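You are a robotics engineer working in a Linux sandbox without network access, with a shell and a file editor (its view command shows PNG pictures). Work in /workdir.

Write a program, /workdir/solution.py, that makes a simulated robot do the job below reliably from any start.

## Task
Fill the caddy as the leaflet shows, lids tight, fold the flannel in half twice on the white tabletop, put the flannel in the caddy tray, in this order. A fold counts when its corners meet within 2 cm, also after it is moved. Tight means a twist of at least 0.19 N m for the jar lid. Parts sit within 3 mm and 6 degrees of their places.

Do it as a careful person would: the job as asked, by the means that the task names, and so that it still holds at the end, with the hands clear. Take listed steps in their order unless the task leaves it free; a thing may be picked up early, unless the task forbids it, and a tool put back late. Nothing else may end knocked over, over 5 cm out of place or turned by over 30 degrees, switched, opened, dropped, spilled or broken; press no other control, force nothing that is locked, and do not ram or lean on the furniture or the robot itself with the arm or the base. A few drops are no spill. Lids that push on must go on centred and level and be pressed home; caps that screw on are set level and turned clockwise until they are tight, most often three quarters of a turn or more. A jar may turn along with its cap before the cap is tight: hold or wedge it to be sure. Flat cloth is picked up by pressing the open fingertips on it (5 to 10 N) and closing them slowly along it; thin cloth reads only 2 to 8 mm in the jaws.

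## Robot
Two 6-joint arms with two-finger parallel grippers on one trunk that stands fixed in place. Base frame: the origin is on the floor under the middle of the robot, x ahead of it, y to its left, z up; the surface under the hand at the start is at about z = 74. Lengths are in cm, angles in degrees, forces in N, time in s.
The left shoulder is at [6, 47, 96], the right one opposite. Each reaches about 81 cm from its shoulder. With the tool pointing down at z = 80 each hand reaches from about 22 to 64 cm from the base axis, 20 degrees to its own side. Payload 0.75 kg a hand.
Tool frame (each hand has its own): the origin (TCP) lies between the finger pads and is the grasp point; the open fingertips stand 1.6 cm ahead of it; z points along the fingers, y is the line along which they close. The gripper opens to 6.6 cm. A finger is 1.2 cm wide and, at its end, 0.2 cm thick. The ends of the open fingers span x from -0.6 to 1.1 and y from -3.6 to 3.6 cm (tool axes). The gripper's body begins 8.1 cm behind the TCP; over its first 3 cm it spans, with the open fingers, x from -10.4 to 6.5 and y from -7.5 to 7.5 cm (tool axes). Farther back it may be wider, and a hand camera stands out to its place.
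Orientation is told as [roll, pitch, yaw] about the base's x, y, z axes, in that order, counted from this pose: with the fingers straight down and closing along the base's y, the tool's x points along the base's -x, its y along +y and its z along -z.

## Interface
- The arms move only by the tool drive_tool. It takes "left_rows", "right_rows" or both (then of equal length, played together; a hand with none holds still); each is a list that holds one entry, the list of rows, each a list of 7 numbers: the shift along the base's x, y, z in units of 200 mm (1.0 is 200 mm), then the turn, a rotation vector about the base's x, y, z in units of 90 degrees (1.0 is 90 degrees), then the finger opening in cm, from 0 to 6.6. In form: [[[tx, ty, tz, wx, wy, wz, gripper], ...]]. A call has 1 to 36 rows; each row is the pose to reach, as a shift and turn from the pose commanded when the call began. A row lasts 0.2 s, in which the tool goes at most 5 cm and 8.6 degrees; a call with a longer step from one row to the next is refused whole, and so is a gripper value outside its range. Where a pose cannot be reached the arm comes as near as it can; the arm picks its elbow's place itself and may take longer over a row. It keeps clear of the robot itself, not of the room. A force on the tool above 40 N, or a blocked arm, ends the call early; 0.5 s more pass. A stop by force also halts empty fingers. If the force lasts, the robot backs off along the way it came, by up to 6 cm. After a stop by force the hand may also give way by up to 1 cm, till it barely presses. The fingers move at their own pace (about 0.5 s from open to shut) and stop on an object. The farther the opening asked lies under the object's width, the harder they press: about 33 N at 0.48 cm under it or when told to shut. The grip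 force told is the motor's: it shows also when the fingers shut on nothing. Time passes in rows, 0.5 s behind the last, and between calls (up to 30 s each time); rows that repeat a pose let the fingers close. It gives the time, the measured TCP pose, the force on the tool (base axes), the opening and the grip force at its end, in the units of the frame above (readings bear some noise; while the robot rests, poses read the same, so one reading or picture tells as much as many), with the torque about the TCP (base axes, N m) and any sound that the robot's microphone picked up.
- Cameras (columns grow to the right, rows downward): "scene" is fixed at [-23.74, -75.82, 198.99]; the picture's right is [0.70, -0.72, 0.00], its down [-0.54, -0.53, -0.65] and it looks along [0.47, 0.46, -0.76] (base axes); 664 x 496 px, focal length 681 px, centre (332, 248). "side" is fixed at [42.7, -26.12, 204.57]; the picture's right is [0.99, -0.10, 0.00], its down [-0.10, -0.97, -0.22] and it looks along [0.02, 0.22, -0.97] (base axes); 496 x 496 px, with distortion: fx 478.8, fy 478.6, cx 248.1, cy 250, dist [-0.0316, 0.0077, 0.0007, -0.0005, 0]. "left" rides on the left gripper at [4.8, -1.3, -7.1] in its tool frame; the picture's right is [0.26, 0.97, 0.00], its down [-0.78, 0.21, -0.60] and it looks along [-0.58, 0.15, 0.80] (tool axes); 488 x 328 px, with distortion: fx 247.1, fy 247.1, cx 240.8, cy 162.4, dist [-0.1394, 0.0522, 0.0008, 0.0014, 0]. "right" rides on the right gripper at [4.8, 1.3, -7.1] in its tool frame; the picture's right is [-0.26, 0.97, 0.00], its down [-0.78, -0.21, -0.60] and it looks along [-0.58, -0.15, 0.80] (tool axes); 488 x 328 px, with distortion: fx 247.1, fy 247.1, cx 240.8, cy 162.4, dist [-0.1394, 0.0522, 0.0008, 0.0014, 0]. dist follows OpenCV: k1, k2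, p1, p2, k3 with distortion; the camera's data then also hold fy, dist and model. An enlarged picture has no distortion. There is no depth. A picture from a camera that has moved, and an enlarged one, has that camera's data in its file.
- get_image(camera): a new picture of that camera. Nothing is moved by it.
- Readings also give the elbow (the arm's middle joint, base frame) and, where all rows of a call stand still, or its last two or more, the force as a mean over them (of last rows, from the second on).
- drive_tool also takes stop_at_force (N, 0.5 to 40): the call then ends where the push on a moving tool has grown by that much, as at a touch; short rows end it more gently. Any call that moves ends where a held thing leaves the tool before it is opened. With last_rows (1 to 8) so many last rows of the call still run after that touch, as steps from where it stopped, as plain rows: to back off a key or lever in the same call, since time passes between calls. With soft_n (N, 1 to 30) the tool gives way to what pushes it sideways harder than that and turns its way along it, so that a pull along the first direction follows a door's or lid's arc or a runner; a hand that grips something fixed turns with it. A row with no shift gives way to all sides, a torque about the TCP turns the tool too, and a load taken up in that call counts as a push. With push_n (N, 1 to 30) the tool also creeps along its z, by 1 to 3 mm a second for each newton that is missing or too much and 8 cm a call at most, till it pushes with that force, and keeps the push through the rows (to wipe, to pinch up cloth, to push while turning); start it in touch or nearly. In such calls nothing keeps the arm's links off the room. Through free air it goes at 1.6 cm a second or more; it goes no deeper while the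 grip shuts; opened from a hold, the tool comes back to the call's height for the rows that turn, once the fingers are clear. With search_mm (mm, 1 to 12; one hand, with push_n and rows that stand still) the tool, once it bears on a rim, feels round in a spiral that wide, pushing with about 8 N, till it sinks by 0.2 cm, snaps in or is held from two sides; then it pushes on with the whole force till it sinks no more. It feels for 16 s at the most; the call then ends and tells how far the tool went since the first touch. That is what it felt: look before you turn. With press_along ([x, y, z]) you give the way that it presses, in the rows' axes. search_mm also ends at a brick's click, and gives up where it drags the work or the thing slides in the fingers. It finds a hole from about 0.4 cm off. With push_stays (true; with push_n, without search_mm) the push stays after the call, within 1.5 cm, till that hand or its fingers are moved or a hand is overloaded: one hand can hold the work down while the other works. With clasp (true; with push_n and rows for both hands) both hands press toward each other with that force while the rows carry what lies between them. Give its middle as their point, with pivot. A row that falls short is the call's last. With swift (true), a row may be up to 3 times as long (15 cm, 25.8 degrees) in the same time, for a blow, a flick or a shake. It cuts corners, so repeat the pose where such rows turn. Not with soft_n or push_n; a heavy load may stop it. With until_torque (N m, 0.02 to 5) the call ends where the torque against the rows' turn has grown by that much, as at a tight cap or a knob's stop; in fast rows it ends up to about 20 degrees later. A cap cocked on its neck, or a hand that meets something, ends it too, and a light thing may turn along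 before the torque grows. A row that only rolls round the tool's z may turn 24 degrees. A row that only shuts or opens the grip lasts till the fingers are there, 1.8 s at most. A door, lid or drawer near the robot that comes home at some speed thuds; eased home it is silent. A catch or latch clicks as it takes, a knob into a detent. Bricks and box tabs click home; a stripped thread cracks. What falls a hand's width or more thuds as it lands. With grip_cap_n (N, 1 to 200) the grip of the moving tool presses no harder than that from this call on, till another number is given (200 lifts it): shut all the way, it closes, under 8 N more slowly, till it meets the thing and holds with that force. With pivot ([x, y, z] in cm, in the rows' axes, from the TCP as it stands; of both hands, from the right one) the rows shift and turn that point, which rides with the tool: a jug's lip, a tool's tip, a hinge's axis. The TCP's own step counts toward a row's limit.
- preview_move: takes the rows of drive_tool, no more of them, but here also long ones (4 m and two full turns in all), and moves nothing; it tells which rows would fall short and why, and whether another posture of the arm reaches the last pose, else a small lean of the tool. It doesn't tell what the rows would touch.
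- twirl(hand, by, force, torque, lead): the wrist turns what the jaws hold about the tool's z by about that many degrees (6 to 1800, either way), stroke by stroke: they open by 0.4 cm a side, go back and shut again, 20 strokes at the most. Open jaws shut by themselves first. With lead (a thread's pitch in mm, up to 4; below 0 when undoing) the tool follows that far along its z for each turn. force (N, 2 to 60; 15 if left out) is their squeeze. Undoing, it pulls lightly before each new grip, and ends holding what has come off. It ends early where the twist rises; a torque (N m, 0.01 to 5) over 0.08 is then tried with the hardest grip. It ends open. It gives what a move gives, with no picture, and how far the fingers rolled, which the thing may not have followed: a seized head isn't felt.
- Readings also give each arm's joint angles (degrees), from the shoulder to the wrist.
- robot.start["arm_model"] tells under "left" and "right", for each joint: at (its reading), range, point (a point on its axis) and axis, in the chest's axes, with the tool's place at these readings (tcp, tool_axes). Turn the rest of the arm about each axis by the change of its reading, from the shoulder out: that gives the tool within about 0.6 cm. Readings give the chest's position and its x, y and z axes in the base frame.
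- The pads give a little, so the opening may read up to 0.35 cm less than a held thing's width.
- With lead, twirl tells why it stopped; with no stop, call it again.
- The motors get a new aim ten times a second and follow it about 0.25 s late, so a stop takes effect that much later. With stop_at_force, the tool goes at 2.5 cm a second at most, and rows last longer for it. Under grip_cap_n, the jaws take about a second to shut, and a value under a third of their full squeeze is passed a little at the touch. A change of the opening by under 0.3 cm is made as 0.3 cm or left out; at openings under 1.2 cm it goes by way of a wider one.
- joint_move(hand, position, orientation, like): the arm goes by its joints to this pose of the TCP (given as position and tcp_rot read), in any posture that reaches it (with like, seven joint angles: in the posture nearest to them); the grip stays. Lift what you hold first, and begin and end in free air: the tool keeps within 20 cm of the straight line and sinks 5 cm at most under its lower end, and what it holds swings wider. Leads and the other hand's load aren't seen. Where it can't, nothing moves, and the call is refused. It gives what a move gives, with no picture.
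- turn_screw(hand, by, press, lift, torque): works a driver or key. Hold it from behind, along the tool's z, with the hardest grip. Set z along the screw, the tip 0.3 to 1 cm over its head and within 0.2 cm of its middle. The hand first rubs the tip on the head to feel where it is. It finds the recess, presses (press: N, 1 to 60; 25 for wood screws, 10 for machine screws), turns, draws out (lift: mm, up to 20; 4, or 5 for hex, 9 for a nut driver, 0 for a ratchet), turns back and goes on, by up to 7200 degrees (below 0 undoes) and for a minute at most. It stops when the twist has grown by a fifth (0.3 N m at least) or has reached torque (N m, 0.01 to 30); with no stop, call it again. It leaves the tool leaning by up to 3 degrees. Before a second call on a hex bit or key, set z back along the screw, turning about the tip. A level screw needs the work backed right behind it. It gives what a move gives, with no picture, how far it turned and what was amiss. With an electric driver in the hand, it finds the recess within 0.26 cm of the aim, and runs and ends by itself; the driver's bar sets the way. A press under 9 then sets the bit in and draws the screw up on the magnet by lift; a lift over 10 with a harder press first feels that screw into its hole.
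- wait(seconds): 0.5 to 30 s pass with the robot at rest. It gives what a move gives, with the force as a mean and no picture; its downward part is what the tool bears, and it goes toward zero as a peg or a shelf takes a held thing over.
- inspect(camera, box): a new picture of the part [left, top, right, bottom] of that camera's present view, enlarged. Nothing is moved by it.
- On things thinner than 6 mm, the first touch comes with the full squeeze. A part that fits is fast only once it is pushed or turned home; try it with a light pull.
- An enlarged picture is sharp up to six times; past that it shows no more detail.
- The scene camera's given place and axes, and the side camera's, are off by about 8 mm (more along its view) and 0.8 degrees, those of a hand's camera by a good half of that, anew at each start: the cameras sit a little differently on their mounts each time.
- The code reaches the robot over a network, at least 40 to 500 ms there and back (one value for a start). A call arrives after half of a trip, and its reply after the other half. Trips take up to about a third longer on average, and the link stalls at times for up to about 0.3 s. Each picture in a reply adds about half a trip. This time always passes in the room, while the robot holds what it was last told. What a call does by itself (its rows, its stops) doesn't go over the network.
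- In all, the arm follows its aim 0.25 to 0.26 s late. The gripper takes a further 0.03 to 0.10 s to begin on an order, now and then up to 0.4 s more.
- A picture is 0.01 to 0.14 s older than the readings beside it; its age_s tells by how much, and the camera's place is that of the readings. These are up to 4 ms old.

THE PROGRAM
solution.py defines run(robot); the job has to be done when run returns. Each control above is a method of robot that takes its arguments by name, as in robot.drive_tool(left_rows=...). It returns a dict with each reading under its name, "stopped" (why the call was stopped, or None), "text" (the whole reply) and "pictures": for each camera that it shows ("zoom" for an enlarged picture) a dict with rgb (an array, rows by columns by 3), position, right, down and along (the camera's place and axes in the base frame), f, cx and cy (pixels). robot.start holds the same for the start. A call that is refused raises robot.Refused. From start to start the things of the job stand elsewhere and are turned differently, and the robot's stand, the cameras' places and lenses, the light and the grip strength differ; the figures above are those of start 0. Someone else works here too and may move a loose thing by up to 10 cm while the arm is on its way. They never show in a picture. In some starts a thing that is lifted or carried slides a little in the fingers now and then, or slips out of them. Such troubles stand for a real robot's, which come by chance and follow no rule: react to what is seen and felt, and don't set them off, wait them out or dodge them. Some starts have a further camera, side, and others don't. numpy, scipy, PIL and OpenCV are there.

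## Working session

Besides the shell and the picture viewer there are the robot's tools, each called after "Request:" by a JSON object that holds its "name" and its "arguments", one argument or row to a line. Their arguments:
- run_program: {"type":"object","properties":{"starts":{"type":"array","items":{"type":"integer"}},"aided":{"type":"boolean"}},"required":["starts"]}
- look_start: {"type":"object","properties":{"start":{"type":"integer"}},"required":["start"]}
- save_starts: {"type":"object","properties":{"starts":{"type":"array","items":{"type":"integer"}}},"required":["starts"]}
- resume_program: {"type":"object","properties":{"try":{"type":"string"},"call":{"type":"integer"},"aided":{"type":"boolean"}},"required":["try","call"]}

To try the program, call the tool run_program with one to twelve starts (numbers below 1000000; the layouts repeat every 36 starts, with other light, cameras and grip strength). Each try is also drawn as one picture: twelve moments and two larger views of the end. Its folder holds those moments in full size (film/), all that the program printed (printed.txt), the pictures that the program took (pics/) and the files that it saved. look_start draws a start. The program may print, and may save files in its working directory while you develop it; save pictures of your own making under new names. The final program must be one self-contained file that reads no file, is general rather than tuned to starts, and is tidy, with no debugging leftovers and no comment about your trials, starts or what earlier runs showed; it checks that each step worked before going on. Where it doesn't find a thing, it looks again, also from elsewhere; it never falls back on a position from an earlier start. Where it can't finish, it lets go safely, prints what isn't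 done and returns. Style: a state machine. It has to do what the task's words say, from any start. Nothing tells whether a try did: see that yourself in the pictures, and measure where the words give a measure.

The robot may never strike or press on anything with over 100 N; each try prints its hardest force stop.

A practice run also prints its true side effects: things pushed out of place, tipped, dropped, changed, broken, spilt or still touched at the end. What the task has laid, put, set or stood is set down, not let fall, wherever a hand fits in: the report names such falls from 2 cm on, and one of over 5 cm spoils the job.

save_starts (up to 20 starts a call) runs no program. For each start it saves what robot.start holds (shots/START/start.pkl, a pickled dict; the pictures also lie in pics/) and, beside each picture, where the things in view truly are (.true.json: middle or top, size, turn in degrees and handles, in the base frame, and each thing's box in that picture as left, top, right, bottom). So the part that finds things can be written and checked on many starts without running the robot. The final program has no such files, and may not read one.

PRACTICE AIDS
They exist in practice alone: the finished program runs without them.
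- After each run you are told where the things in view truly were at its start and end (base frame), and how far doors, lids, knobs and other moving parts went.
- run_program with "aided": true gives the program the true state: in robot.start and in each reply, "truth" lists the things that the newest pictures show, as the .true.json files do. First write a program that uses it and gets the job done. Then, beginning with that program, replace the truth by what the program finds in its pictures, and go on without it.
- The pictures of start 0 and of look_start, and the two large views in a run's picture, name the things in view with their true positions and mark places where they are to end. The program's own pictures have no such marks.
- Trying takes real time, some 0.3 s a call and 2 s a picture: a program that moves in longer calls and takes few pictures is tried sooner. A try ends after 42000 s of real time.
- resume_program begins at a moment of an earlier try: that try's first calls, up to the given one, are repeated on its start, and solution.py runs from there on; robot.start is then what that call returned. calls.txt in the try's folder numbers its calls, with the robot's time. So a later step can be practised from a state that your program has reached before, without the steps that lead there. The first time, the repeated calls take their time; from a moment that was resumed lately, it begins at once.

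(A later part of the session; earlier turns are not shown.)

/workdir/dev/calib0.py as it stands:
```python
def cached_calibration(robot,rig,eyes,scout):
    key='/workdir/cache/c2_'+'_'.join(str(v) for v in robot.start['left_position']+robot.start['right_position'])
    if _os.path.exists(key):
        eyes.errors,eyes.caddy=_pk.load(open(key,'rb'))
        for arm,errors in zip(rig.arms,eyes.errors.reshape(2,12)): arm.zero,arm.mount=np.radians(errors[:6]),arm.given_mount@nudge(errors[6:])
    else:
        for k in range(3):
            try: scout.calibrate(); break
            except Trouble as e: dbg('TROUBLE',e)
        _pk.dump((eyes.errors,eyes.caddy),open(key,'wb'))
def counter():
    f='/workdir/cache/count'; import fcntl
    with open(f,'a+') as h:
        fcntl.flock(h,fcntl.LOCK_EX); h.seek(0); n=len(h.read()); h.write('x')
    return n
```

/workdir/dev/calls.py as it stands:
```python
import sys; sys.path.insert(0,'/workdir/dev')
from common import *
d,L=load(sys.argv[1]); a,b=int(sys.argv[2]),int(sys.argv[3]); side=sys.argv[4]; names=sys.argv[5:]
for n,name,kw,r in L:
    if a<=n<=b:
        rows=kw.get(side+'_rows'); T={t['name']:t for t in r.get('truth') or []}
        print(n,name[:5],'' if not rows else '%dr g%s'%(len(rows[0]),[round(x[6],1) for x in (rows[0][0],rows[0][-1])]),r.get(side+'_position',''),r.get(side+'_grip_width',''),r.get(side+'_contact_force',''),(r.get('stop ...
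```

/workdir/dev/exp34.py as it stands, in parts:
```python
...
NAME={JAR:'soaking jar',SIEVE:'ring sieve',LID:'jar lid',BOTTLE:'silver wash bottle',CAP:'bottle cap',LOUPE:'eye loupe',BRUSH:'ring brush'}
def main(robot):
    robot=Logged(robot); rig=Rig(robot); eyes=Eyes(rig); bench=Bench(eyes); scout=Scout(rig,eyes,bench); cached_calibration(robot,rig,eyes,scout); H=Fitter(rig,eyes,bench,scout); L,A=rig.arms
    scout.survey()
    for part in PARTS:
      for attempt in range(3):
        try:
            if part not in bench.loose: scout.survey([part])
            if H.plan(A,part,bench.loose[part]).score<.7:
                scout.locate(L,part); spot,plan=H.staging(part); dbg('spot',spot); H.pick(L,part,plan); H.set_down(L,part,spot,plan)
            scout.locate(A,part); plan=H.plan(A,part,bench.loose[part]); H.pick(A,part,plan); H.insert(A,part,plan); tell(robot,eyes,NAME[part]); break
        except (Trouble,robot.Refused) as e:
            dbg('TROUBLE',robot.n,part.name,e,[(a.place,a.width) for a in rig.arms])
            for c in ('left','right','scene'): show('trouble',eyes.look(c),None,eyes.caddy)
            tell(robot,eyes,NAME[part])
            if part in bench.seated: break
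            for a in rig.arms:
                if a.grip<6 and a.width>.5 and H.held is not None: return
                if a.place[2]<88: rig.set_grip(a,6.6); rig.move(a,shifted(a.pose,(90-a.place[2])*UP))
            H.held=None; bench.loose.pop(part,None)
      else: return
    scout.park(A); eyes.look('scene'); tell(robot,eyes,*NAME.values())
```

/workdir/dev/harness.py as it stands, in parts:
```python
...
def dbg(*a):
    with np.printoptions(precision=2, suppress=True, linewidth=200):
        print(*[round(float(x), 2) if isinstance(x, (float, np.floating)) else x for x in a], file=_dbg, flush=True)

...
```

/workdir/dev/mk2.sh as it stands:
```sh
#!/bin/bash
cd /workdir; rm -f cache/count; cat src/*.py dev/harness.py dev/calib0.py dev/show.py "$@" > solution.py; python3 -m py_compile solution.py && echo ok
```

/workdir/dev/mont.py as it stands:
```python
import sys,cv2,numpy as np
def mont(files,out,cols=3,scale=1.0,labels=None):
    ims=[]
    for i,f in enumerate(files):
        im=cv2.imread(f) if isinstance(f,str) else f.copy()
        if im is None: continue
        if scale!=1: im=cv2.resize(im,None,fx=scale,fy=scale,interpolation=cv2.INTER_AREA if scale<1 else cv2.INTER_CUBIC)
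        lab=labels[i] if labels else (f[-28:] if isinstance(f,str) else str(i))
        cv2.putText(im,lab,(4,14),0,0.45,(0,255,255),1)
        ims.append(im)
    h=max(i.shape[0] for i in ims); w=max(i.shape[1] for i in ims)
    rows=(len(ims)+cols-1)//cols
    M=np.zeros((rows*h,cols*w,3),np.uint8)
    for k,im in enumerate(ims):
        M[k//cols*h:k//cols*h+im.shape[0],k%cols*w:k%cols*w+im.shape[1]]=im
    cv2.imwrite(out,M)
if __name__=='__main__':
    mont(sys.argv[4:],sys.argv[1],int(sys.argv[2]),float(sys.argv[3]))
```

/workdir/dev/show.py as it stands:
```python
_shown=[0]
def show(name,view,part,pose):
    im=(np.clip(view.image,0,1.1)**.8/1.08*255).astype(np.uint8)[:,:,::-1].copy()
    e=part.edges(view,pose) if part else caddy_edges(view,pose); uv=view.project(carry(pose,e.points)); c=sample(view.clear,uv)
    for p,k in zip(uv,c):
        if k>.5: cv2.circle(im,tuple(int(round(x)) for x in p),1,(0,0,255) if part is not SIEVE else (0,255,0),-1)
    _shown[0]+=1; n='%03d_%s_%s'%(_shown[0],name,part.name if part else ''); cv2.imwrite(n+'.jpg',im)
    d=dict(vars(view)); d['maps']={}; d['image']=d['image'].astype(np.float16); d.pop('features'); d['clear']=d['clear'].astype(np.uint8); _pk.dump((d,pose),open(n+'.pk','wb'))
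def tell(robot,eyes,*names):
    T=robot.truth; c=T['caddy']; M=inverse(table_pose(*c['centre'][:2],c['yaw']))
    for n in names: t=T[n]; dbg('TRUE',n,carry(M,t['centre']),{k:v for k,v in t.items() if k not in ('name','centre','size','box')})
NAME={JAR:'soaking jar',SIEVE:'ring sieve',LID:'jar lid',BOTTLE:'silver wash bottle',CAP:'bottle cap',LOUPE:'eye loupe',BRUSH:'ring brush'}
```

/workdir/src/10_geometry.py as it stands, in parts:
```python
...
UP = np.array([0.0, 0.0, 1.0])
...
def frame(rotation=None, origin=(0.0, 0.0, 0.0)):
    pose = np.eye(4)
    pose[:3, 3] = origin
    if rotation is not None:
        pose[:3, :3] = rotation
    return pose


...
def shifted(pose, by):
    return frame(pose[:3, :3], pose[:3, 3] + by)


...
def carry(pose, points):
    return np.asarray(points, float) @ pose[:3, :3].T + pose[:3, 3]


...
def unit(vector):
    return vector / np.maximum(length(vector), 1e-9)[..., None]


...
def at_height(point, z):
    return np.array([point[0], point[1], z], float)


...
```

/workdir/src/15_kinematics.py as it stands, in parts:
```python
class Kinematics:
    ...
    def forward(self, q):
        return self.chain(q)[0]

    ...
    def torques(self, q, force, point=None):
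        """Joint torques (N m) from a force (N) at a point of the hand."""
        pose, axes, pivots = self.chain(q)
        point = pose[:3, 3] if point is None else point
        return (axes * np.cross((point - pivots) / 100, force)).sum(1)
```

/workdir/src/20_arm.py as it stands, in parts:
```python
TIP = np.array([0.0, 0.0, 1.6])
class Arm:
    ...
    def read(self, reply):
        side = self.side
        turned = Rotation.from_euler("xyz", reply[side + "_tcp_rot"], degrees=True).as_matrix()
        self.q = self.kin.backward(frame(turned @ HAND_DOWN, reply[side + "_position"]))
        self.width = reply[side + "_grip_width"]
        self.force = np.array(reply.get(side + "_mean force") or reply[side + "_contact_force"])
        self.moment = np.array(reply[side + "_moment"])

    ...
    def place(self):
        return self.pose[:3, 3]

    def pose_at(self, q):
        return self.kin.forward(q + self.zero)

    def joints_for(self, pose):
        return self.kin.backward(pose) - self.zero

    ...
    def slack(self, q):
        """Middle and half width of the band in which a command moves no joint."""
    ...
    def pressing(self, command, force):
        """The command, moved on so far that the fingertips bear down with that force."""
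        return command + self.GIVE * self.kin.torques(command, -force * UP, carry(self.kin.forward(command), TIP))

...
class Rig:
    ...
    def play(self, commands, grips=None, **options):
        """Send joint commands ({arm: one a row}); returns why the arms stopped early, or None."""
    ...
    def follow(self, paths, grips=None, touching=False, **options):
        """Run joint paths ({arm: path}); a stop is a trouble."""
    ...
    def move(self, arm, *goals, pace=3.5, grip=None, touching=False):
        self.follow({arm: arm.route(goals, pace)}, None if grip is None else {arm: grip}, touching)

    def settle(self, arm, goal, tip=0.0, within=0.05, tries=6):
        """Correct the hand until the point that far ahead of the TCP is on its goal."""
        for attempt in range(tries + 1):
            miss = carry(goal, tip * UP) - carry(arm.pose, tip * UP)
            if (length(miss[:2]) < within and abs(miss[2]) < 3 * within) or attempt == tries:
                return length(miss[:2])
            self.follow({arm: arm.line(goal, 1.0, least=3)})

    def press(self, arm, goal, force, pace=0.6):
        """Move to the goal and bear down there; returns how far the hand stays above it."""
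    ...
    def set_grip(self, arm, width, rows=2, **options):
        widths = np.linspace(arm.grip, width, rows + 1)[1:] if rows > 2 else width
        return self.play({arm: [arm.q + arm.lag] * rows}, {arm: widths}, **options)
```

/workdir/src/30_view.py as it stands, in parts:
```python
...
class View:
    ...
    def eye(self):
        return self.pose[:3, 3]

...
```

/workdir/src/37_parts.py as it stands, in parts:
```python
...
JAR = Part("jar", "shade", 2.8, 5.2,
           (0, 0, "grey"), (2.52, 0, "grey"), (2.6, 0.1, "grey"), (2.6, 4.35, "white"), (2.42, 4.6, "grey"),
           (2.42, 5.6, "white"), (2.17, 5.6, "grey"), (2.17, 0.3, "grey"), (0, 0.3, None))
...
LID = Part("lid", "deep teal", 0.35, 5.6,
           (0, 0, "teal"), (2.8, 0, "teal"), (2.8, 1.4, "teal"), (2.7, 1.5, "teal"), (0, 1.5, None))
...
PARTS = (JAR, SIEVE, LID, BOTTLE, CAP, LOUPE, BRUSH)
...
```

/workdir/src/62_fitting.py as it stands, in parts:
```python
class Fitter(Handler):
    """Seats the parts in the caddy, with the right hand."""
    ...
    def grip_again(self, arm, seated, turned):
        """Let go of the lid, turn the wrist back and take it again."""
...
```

```bash
cd /workdir
python3 - <<'E'
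s=open('dev/exp34.py').read()
s=s.replace('for part in PARTS:','for part in (JAR,LID):').replace("H=Fitter(","H=Trial(").replace("*NAME.values()","NAME[LID]")
s='''class Trial(Fitter):
    def steps(self,arm,base,n,wanted,force,name,H=0,cap=18):
        rig=self.rig; side=unit(at_height(self.eyes.caddy[:3,3]-base[:3,3],0))*H
        for k in range(n):
            q=arm.joints_for(frame(base[:3,:3],at_height(base[:3,3],arm.place[2])))
            c=arm.pressing(q+arm.slack(q)[0],force)+arm.GIVE*arm.kin.torques(q,side,carry(arm.kin.forward(q),TIP)); c=np.append(c[:5],arm.q[5])
            stop=rig.play({arm:[c+math.radians(d)*np.eye(6)[5] for d in (8,16,24)]}); T=rig.robot.truth
            force=float(np.clip(force+.5*(wanted-arm.force[2]),wanted,wanted+cap))
            dbg(name,(stop or '')[:30],force,'tau',-arm.moment@arm.kin.forward(arm.q)[:3,2],arm.force,arm.place-base[:3,3],(T['soaking jar']['yaw']-T['jar lid']['yaw'])%360,T['jar lid']['yaw'],T['caddy']['centre'][:2])
        return force
    def screw(self,arm,seated):
        rig=self.rig; up=arm.joints_for(seated); back=arm.pose_at(np.append(up[:5],math.radians(-160)))
        f=self.steps(arm,seated,3,17,26,'a'); self.grip_again(arm,back,70); f=self.steps(arm,seated,12,17,f,'b'); self.grip_again(arm,back,360)
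        f=self.steps(arm,seated,12,22,f,'C')
        for phase in (('K','A') if counter()%2 else ('A','K')):
            if phase=='K':
                rig.set_grip(arm,6.6); self.grip_again(arm,back,900); self.steps(arm,seated,8,22,f,'K',13)
            else:
                rig.follow({arm:[arm.q]*3},{arm:6.6}); top=shifted(back,(LID.top-LID.hold)*UP); rig.move(arm,shifted(arm.pose,2.2*UP),pace=1.2); rig.move(arm,shifted(top,.9*UP),grip=4.4); rig.settle(arm,shifted(top,.6*UP),1.6,.08,3)
                rig.press(arm,shifted(top,-.2*UP),10); self.steps(arm,top,10,32,36,'A',0,16); rig.follow({arm:[arm.q]*3}); rig.move(arm,shifted(top,1.5*UP),pace=1); rig.set_grip(arm,6.6); rig.move(arm,shifted(back,2.2*UP))
                if phase=='A': rig.move(arm,back,pace=1)
'''+s
open('dev/exp35.py','w').write(s)
E
dev/mk2.sh dev/exp35.py
```

```text
ok
```

Request:
{"name": "run_program", "arguments": {
  "starts": [1,3,5],
  "aided": true
}}

```text
start 1: the program ran to its end; ended at 43 s after 30 calls; force stops 0; side effects: soak jar is still touched; picture: runs/051_start1/film.png
truly, at the start (base frame, cm): caddy middle [43.7, -30.3, 75.5], turned -100.0 degrees; soaking jar middle [26.3, 8.3, 76.8], turned -168.0 degrees; ring sieve middle [51.5, 47.1, 76.3], turned -28.0 degrees; silver wash bottle middle [37.1, 20.5, 78.5], turned -27.0 degrees; eye loupe middle [29.1, 29.6, 76.2], turned 163.0 degrees; ring brush middle [50.3, 30.3, 78.5], turned -105.0 degrees; jar lid middle [42.0, 34.7, 74.7], turned 83.0 degrees; bottle cap middle [27.8, 22.9, 75.0], turned -66.0 degrees; flannel middle [48.2, 4.5, 74.2], its own corners [[31.9, 17.2, 74.1], [34.9, -11.2, 74.3], [64.5, -8.3, 74.1], [61.6, 20.2, 74.1]], 96% lying open; white tabletop top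 [56.2, 7.5, 74.0], turned -90.0 degrees; caddy tray top [48.2, -31.1, 74.8], turned -100.0 degrees
truly, at the end (base frame, cm): caddy middle [43.7, -30.3, 75.5], turned -100.0 degrees; soaking jar middle [26.5, 8.9, 78.0], turned -170.0 degrees; ring sieve middle [51.5, 47.1, 76.3], turned -28.0 degrees; silver wash bottle middle [37.1, 20.5, 78.5], turned -27.0 degrees; eye loupe middle [29.1, 29.6, 76.2], turned 163.0 degrees; ring brush middle [50.3, 30.3, 78.5], turned -105.0 degrees; jar lid middle [42.0, 34.7, 74.7], turned 83.0 degrees; bottle cap middle [27.8, 22.9, 75.0], turned -66.0 degrees; flannel middle [48.2, 4.5, 74.2], its own corners [[31.9, 17.2, 74.1], [34.9, -11.2, 74.3], [64.5, -8.3, 74.1], [61.6, 20.2, 74.1]], 96% lying open; white tabletop top [56.2, 7.5, 74.0], turned -90.0 degrees; caddy tray top [48.2, -31.1, 74.8], turned -100.0 degrees; supply carton middle [80.5, 47.0, 79.0], turned -87.0 degrees

start 3: the program ran to its end; ended at 281 s after 185 calls; force stops 0; side effects: none; picture: runs/051_start3/film.png
truly, at the start (base frame, cm): caddy middle [41.8, -29.3, 75.5], turned -23.0 degrees; soaking jar middle [48.2, 29.2, 76.8], turned -158.0 degrees; ring sieve middle [60.0, 41.0, 76.3], turned 7.0 degrees; silver wash bottle middle [27.0, 12.1, 78.5], turned 128.0 degrees; eye loupe middle [34.7, 34.4, 76.2], turned -81.0 degrees; ring brush middle [29.8, 41.8, 78.5], turned -53.0 degrees; jar lid middle [46.7, 53.1, 74.7], turned 41.0 degrees; bottle cap middle [40.8, 40.8, 75.0], turned 143.0 degrees; flannel middle [50.0, 5.5, 74.2], its own corners [[34.7, 19.3, 74.1], [35.7, -9.2, 74.3], [65.3, -8.5, 74.1], [64.4, 20.2, 74.1]], 97% lying open; white tabletop top [56.2, 7.5, 74.0], turned -90.0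 degrees; caddy tray top [43.5, -25.0, 74.8], turned -23.0 degrees
truly, at the end (base frame, cm): caddy middle [41.8, -29.3, 75.5], turned -23.0 degrees; soaking jar middle [32.0, -35.9, 77.6], turned -21.0 degrees; ring sieve middle [60.0, 41.0, 76.3], turned 7.0 degrees; silver wash bottle middle [27.0, 12.1, 78.5], turned 128.0 degrees; eye loupe middle [34.7, 34.4, 76.2], turned -81.0 degrees; ring brush middle [29.8, 41.8, 78.5], turned -53.0 degrees; jar lid middle [32.0, -35.9, 80.0], turned 94.0 degrees; bottle cap middle [40.8, 40.8, 75.0], turned 143.0 degrees; flannel middle [50.0, 5.5, 74.2], its own corners [[34.7, 19.3, 74.1], [35.7, -9.2, 74.3], [65.3, -8.5, 74.1], [64.4, 20.2, 74.1]], 97% lying open; white tabletop top [56.2, 7.5, 74.0], turned -90.0 degrees; caddy tray top [43.6, -25.0, 74.8], turned -23.0 degrees

start 5: the program ran to its end; ended at 341 s after 209 calls; force stops 1, the hardest at 45 N; side effects: none; picture: runs/051_start5/film.png
truly, at the start (base frame, cm): caddy middle [42.6, -23.0, 75.5], turned -103.0 degrees; soaking jar middle [37.6, 34.5, 76.8], turned 132.0 degrees; ring sieve middle [23.0, 14.5, 76.3], turned -157.0 degrees; silver wash bottle middle [47.4, 30.4, 78.5], turned -160.0 degrees; eye loupe middle [32.1, 26.0, 76.2], turned 107.0 degrees; ring brush middle [21.6, 41.1, 78.5], turned -73.0 degrees; jar lid middle [52.7, 47.9, 74.7], turned 97.0 degrees; bottle cap middle [38.5, 45.5, 75.0], turned -8.0 degrees; flannel middle [43.2, 9.5, 74.2], its own corners [[26.9, 22.2, 74.1], [29.9, -6.2, 74.3], [59.5, -3.3, 74.1], [56.6, 25.2, 74.1]], 96% lying open; white tabletop top [51.2, 12.5, 74.0], turned -90.0 degrees; caddy tray top [47.0, -24.0, 74.8], turned -103.0 degrees; leaflet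 middle [71.5, -2.9, 87.3], turned -89.0 degrees
truly, at the end (base frame, cm): caddy middle [42.5, -23.1, 75.5], turned -103.0 degrees; soaking jar middle [34.2, -14.7, 77.6], turned 146.0 degrees; ring sieve middle [23.0, 14.5, 76.3], turned -157.0 degrees; silver wash bottle middle [47.4, 30.4, 78.5], turned -160.0 degrees; eye loupe middle [32.1, 26.0, 76.2], turned 107.0 degrees; ring brush middle [21.6, 41.1, 78.5], turned -73.0 degrees; jar lid middle [34.2, -14.7, 80.0], turned -57.0 degrees; bottle cap middle [38.5, 45.5, 75.0], turned -8.0 degrees; flannel middle [39.3, 6.5, 74.1], its own corners [[25.9, 22.5, 74.1], [23.1, -6.8, 74.3], [52.5, -9.7, 74.1], [55.5, 20.0, 74.1]], 100% lying open; white tabletop top [51.2, 12.5, 74.0], turned -90.0 degrees; caddy tray top [47.0, -24.1, 74.8], turned -103.0 degrees
```

```bash
cd /workdir; for s in 1 3 5; do echo == $s; grep -E 'TROUBLE|CRASH' runs/051_start$s/debug.txt | cut -c1-190 | head -3; grep -E '^C ' runs/051_start$s/debug.txt | tail -6 | cut -c1-110; grep -E '^(A|K) ' runs/051_start$s/debug.txt | cut -c1-110; done | sed 's/  */ /g'
```

```text
== 1
TROUBLE 27 jar the jar slipped out of the fingers [(array([ 47.79, 33.63, 100.5 ]), 6.6), (array([26.03, 8.84, 81.83]), 4.55)]
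== 3
C 31.05 tau -0.02 [-1.1 -0.3 23.9] [-0.06 -0.02 -0.16] 210.0 -117.0 [41.8, -29.3]
C 31.85 tau 0.05 [-2.1 -2.2 20.4] [-0.1 0.03 -0.19] 232.0 -140.0 [41.8, -29.3]
C 31.4 tau 0.08 [-5. -1.5 22.9] [-0.14 0.07 -0.2 ] 239.0 -163.0 [41.8, -29.3]
C 31.3 tau 0.23 [-3.2 -1.2 22.2] [-0.14 0.09 -0.2 ] 239.0 175.0 [41.8, -29.3]
C 32.45 tau 0.07 [-1.1 0.7 19.7] [-0.14 0.08 -0.21] 239.0 151.0 [41.8, -29.3]
C 33.8 tau 0.18 [-3.2 0.3 19.3] [-0.11 0.09 -0.2 ] 239.0 128.0 [41.8, -29.3]
A 41.5 tau 0.08 [-2.1 -1.6 21. ] [ 0. -0.05 0.29] 241.0 105.0 [41.8, -29.3]
A 45.5 tau 0.3 [-0.9 -1.3 24. ] [-0.03 -0.09 0.27] 241.0 83.0 [41.8, -29.3]
A 48.0 tau 0.12 [-3.8 -4.5 26.8] [-0.06 -0.13 0.27] 241.0 61.0 [41.8, -29.3]
A 48.0 tau 0.19 [-4.4 -4.2 26.5] [-0.09 -0.15 0.27] 240.0 39.0 [41.8, -29.3]
A 48.0 tau 0.35 [-2.1 -2.6 29.6] [-0.1 -0.15 0.25] 244.0 17.0 [41.8, -29.3]
A 48.0 tau 0.38 [-2.7 -2.7 30.1] [-0.16 -0.13 0.25] 245.0 -5.0 [41.8, -29.3]
A 48.0 tau 0.13 [-2.2 -3.2 30.5] [-0.24 -0.08 0.23] 245.0 -27.0 [41.8, -29.3]
A 48.0 tau 0.14 [-2.1 -1.4 29.9] [-0.28 -0.04 0.23] 244.0 -49.0 [41.8, -29.3]
A 47.15 tau 0.22 [-1.7 1.1 33.7] [-0.27 0.08 0.24] 245.0 -72.0 [41.8, -29.3]
A 47.7 tau 0.26 [-1.4 0. 30.9] [-0.29 0.17 0.24] 245.0 -94.0 [41.8, -29.3]
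K 36.0 tau 0.14 [-7.1 -5.2 17.6] [ 0.02 0.05 -0.01] 244.0 -105.0 [41.8, -29.3]
K 36.95 tau 0.2 [-6.5 -5.3 20.1] [ 0.05 -0. -0.04] 245.0 -128.0 [41.8, -29.3]
K 36.1 tau 0.21 [-8. -4.4 23.7] [ 0.04 -0.06 -0.07] 245.0 -151.0 [41.8, -29.3]
K 34.65 tau 0.22 [-11.7 -7.2 24.9] [-0.01 -0.06 -0.07] 245.0 -174.0 [41.8, -29.3]
K 36.05 tau 0.3 [-13.3 -6.4 19.2] [-0.09 -0.01 -0.06] 245.0 163.0 [41.8, -29.3]
K 35.6 tau 0.25 [-10.1 -6.1 22.9] [-0.09 -0.02 -0.08] 245.0 140.0 [41.8, -29.3]
K 34.6 tau 0.26 [-10.9 -6.5 24. ] [-0.09 -0.01 -0.09] 245.0 117.0 [41.8, -29.3]
K 34.2 tau 0.27 [-14.5 -7.1 22.8] [-0.1 0.02 -0.1 ] 245.0 95.0 [41.8, -29.3]
== 5
TROUBLE 18 jar the jar is not where it was [(array([37.64, 34.49, 83.47]), 6.6), (array([ 28.07, -49.96, 101.6 ]), 6.6)]
C 37.6 tau 0.03 [ 0.5 0.2 21.2] [-0.03 -0.08 -0.02] 175.0 -126.0 [42.6, -23.0]
C 35.95 tau 0.16 [ 2.3 3.6 25.3] [-0.04 -0.04 -0.05] 193.0 -149.0 [42.6, -23.0]
C 35.95 tau 0.14 [ 0.1 -0.3 22. ] [-0.03 -0.03 -0.05] 193.0 -171.0 [42.6, -23.0]
C 36.35 tau 0.23 [-3.2 -3.3 21.2] [-0.07 -0.02 -0.05] 194.0 166.0 [42.6, -23.0]
C 36.25 tau 0.22 [-0.7 -0.6 22.2] [-0.09 0.03 -0.05] 193.0 144.0 [42.6, -23.0]
C 36.65 tau 0.12 [ 0.4 -0.3 21.2] [-0.07 0.07 -0.05] 194.0 121.0 [42.6, -23.0]
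K 40.0 tau 0.12 [ 0.1 3.7 14.7] [ 0.26 -0.24 -0.68] 195.0 -96.0 [42.3, -23.1]
K 40.0 tau 0.08 [ 5.6 7.8 15.4] [ 0.33 -0.54 -1.7 ] 194.0 -110.0 [42.3, -23.1]
K 39.1 tau 0.44 [-3.1 -1.4 23.8] [ 0.17 -0.58 -2.34] 194.0 -126.0 [42.3, -23.1]
K stopped in row 3 (right hand): 40.0 tau 0.03 [-2.4 -2.5 2.5] [ 0.14 -0.64 -2.32] 196.0 -136.0 [42.3, -23.1]
K 39.8 tau 0.42 [-8.3 -8.2 22.4] [-0.01 -0.67 -2.34] 197.0 -156.0 [42.3, -23.0]
K 39.75 tau 0.31 [-10.4 -11. 22.1] [-0.29 -0.7 -2.36] 197.0 -178.0 [42.3, -23.0]
K 39.25 tau 0.4 [-9.7 -8. 23. ] [-0.46 -0.74 -2.36] 197.0 161.0 [42.4, -23.0]
K 37.7 tau 0.46 [-13.5 -11. 25.1] [-0.64 -0.6 -2.33] 197.0 138.0 [42.4, -23.1]
A 44.9 tau 0.08 [-0.8 -0.1 14.2] [-0.16 -0.24 -1.03] 197.0 -81.0 [42.4, -23.2]
A 48.0 tau 0.2 [-4.9 -6.4 25.3] [-0.11 -0.3 -1.11] 197.0 -103.0 [42.4, -23.2]
A 48.0 tau 0.21 [ 2.1 1. 29.3] [-0.07 -0.36 -1.2 ] 198.0 -125.0 [42.4, -23.2]
A 48.0 tau 0.36 [-2.6 -3.1 30.4] [-0.14 -0.39 -1.26] 202.0 -146.0 [42.4, -23.2]
A 48.0 tau 0.29 [-3.8 -5.8 28.8] [-0.18 -0.42 -1.29] 202.0 -167.0 [42.4, -23.2]
A 48.0 tau 0.3 [-5. -6.8 29.2] [-0.24 -0.44 -1.3 ] 203.0 171.0 [42.4, -23.2]
A 48.0 tau 0.34 [-8.1 -8.9 29. ] [-0.33 -0.39 -1.44] 203.0 150.0 [42.4, -23.2]
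A 48.0 tau 0.25 [-2.1 -0.7 24.5] [-0.29 -0.43 -1.82] 202.0 128.0 [42.4, -23.2]
A 48.0 tau 0.18 [ 2.6 4.9 15.8] [-0.44 -0.48 -3. ] 203.0 103.0 [42.4, -23.2]
A 48.0 tau 0.25 [-4.3 -4.1 26.5] [-0.35 -0.25 -3.28] 203.0 82.0 [42.4, -23.2]
```

```bash
cd /workdir; python3 dev/calls.py 051_start1 22 28 right 'soaking jar'; grep -E '^(hold|pick|grip)' runs/051_start1/debug.txt | cut -c1-130;  grep -E '^(pick|survey)' runs/051_start5/debug.txt | head -9| cut -c1-170; python3 dev/calls.py 051_start5 16 18 left 'soaking jar' flannel; python3 dev/mont.py view/a.png 3 1 runs/051_start5/001* runs/051_start1/002_hold_jar.jpg runs/051_start1/001_pick_jar.jpg 2>&1 | tail -1
```

```text
22 drive 3r g[6.6, 6.6] [25.92, 9.36, 78.61] 6.6 [1.7, 3.9, -3.6]  [26.3, 8.3, 76.8]
23 drive 3r g[6.6, 6.6] [25.84, 9.45, 78.76] 6.6 [-0.2, 1.0, -6.3]  [26.3, 8.3, 76.8]
24 drive 4r g[6.2, 4.9] [25.79, 9.64, 79.05] 5.0 [3.0, 9.7, 0.1]  [26.3, 8.4, 76.8]
25 drive 2r g[0.0, 0.0] [25.87, 9.67, 79.1] 4.92 [-0.6, 2.4, -0.1]  [26.3, 8.4, 76.9]
26 drive 3r g[0.0, 0.0] [25.92, 9.77, 81.81] 4.55 [4.9, 13.9, -4.1]  [26.5, 8.9, 77.9]
27 get_i      [26.5, 8.9, 77.9]
28 get_i      [26.5, 8.9, 78.0]
pick right jar [1.47 0.21 1.22 0.72] fit [-0.06  0.01  0.31] 0.74 141
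gripped 4.92 0.02 [0.01 0.23 0.32]
hold jar 4.55 [ 0.05  0.05  0.3   0.13 -1.03] [0.02 0.02 0.04 0.43 0.29] 0.35 51
survey right 27 -5 {'sieve': 7.4}
survey right 42 -5 {'sieve': 7.4, 'loupe': 2.0}
survey left 27 18 {'sieve': 7.4, 'loupe': 3.5, 'bottle': 5.6, 'cap': 7.3, 'brush': 5.0}
survey left 30 42 {'sieve': 7.4, 'loupe': 3.5, 'bottle': 6.1, 'cap': 7.3, 'brush': 5.0, 'jar': 6.4, 'lid': 9.3}
survey left 41 36 {'sieve': 7.4, 'loupe': 3.5, 'bottle': 6.4, 'cap': 7.3, 'brush': 5.0, 'jar': 8.7, 'lid': 9.3}
survey left 53 33 {'sieve': 7.4, 'loupe': 3.5, 'bottle': 7.3, 'cap': 7.3, 'brush': 5.0, 'jar': 8.7, 'lid': 9.3}
pick left jar [ 1.8   0.   -0.38 -1.17] fit [-0.87  1.07 -0.  ] 0.04 7
survey right 27 -5 {'sieve': 7.5}
survey right 42 -5 {'sieve': 7.5, 'loupe': 2.1}
16 get_i      [37.6, 34.5, 76.8] [43.2, 9.5, 74.2]
17 drive 4r g[6.6, 6.6] [37.55, 34.58, 83.43] 6.6 [2.4, -0.4, 4.2]  [34.8, 38.9, 76.8] [43.2, 9.5, 74.2]
18 inspe      [34.3, 39.5, 76.8] [43.2, 9.5, 74.2]
```

```bash
cd /workdir && ls && ls src dev && wc -l src/*.py
```

```text
__pycache__
cache
dev
pics
runs
shots
solution.py
src
start0
view
dev:
calib0.py
calls.py
cl0.py
cl1.py
cl2.py
cl3.py
cl4.py
cl5.py
cl6.py
cl7.py
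cl8.py
common.py
dr.sh
dry.py
exp1.py
exp10.py
exp11.py
exp12.py
exp13.py
exp14.py
exp15.py
exp16.py
exp17.py
exp18.py
exp19.py
exp2.py
exp20.py
exp21.py
exp22.py
exp23.py
exp24.py
exp25.py
exp26.py
exp27.py
exp28.py
exp29.py
exp3.py
exp30.py
exp31.py
exp32.py
exp33.py
exp34.py
exp35.py
exp4.py
exp5.py
exp6.py
exp7.py
exp8.py
exp9.py
exp_base.py
grid.sh
harness.py
kin0.py
lay.py
lib.py
mk.sh
mk2.sh
mock.py
mont.py
pnp0.py
rect.py
show.py
sum.sh
t1.py
t10.py
t2.py
t3.py
t4.py
t5.py
t6.py
t7.py
t8.py
t9.py
tail.py
tf.py
tf2.py
tp.py
tq.py
tq2.py
tq3.py
tq4.py
tq5.py
tq6.py
tq7.py
tq8.py
ts.py

src:
00_head.py
10_geometry.py
15_kinematics.py
20_arm.py
30_view.py
35_caddy.py
37_parts.py
40_eyes.py
50_bench.py
55_scout.py
60_handling.py
62_fitting.py
   15 src/00_head.py
   92 src/10_geometry.py
   48 src/15_kinematics.py
  223 src/20_arm.py
  216 src/30_view.py
  109 src/35_caddy.py
  123 src/37_parts.py
  121 src/40_eyes.py
  103 src/50_bench.py
  117 src/55_scout.py
  144 src/60_handling.py
  121 src/62_fitting.py
 1432 total
```

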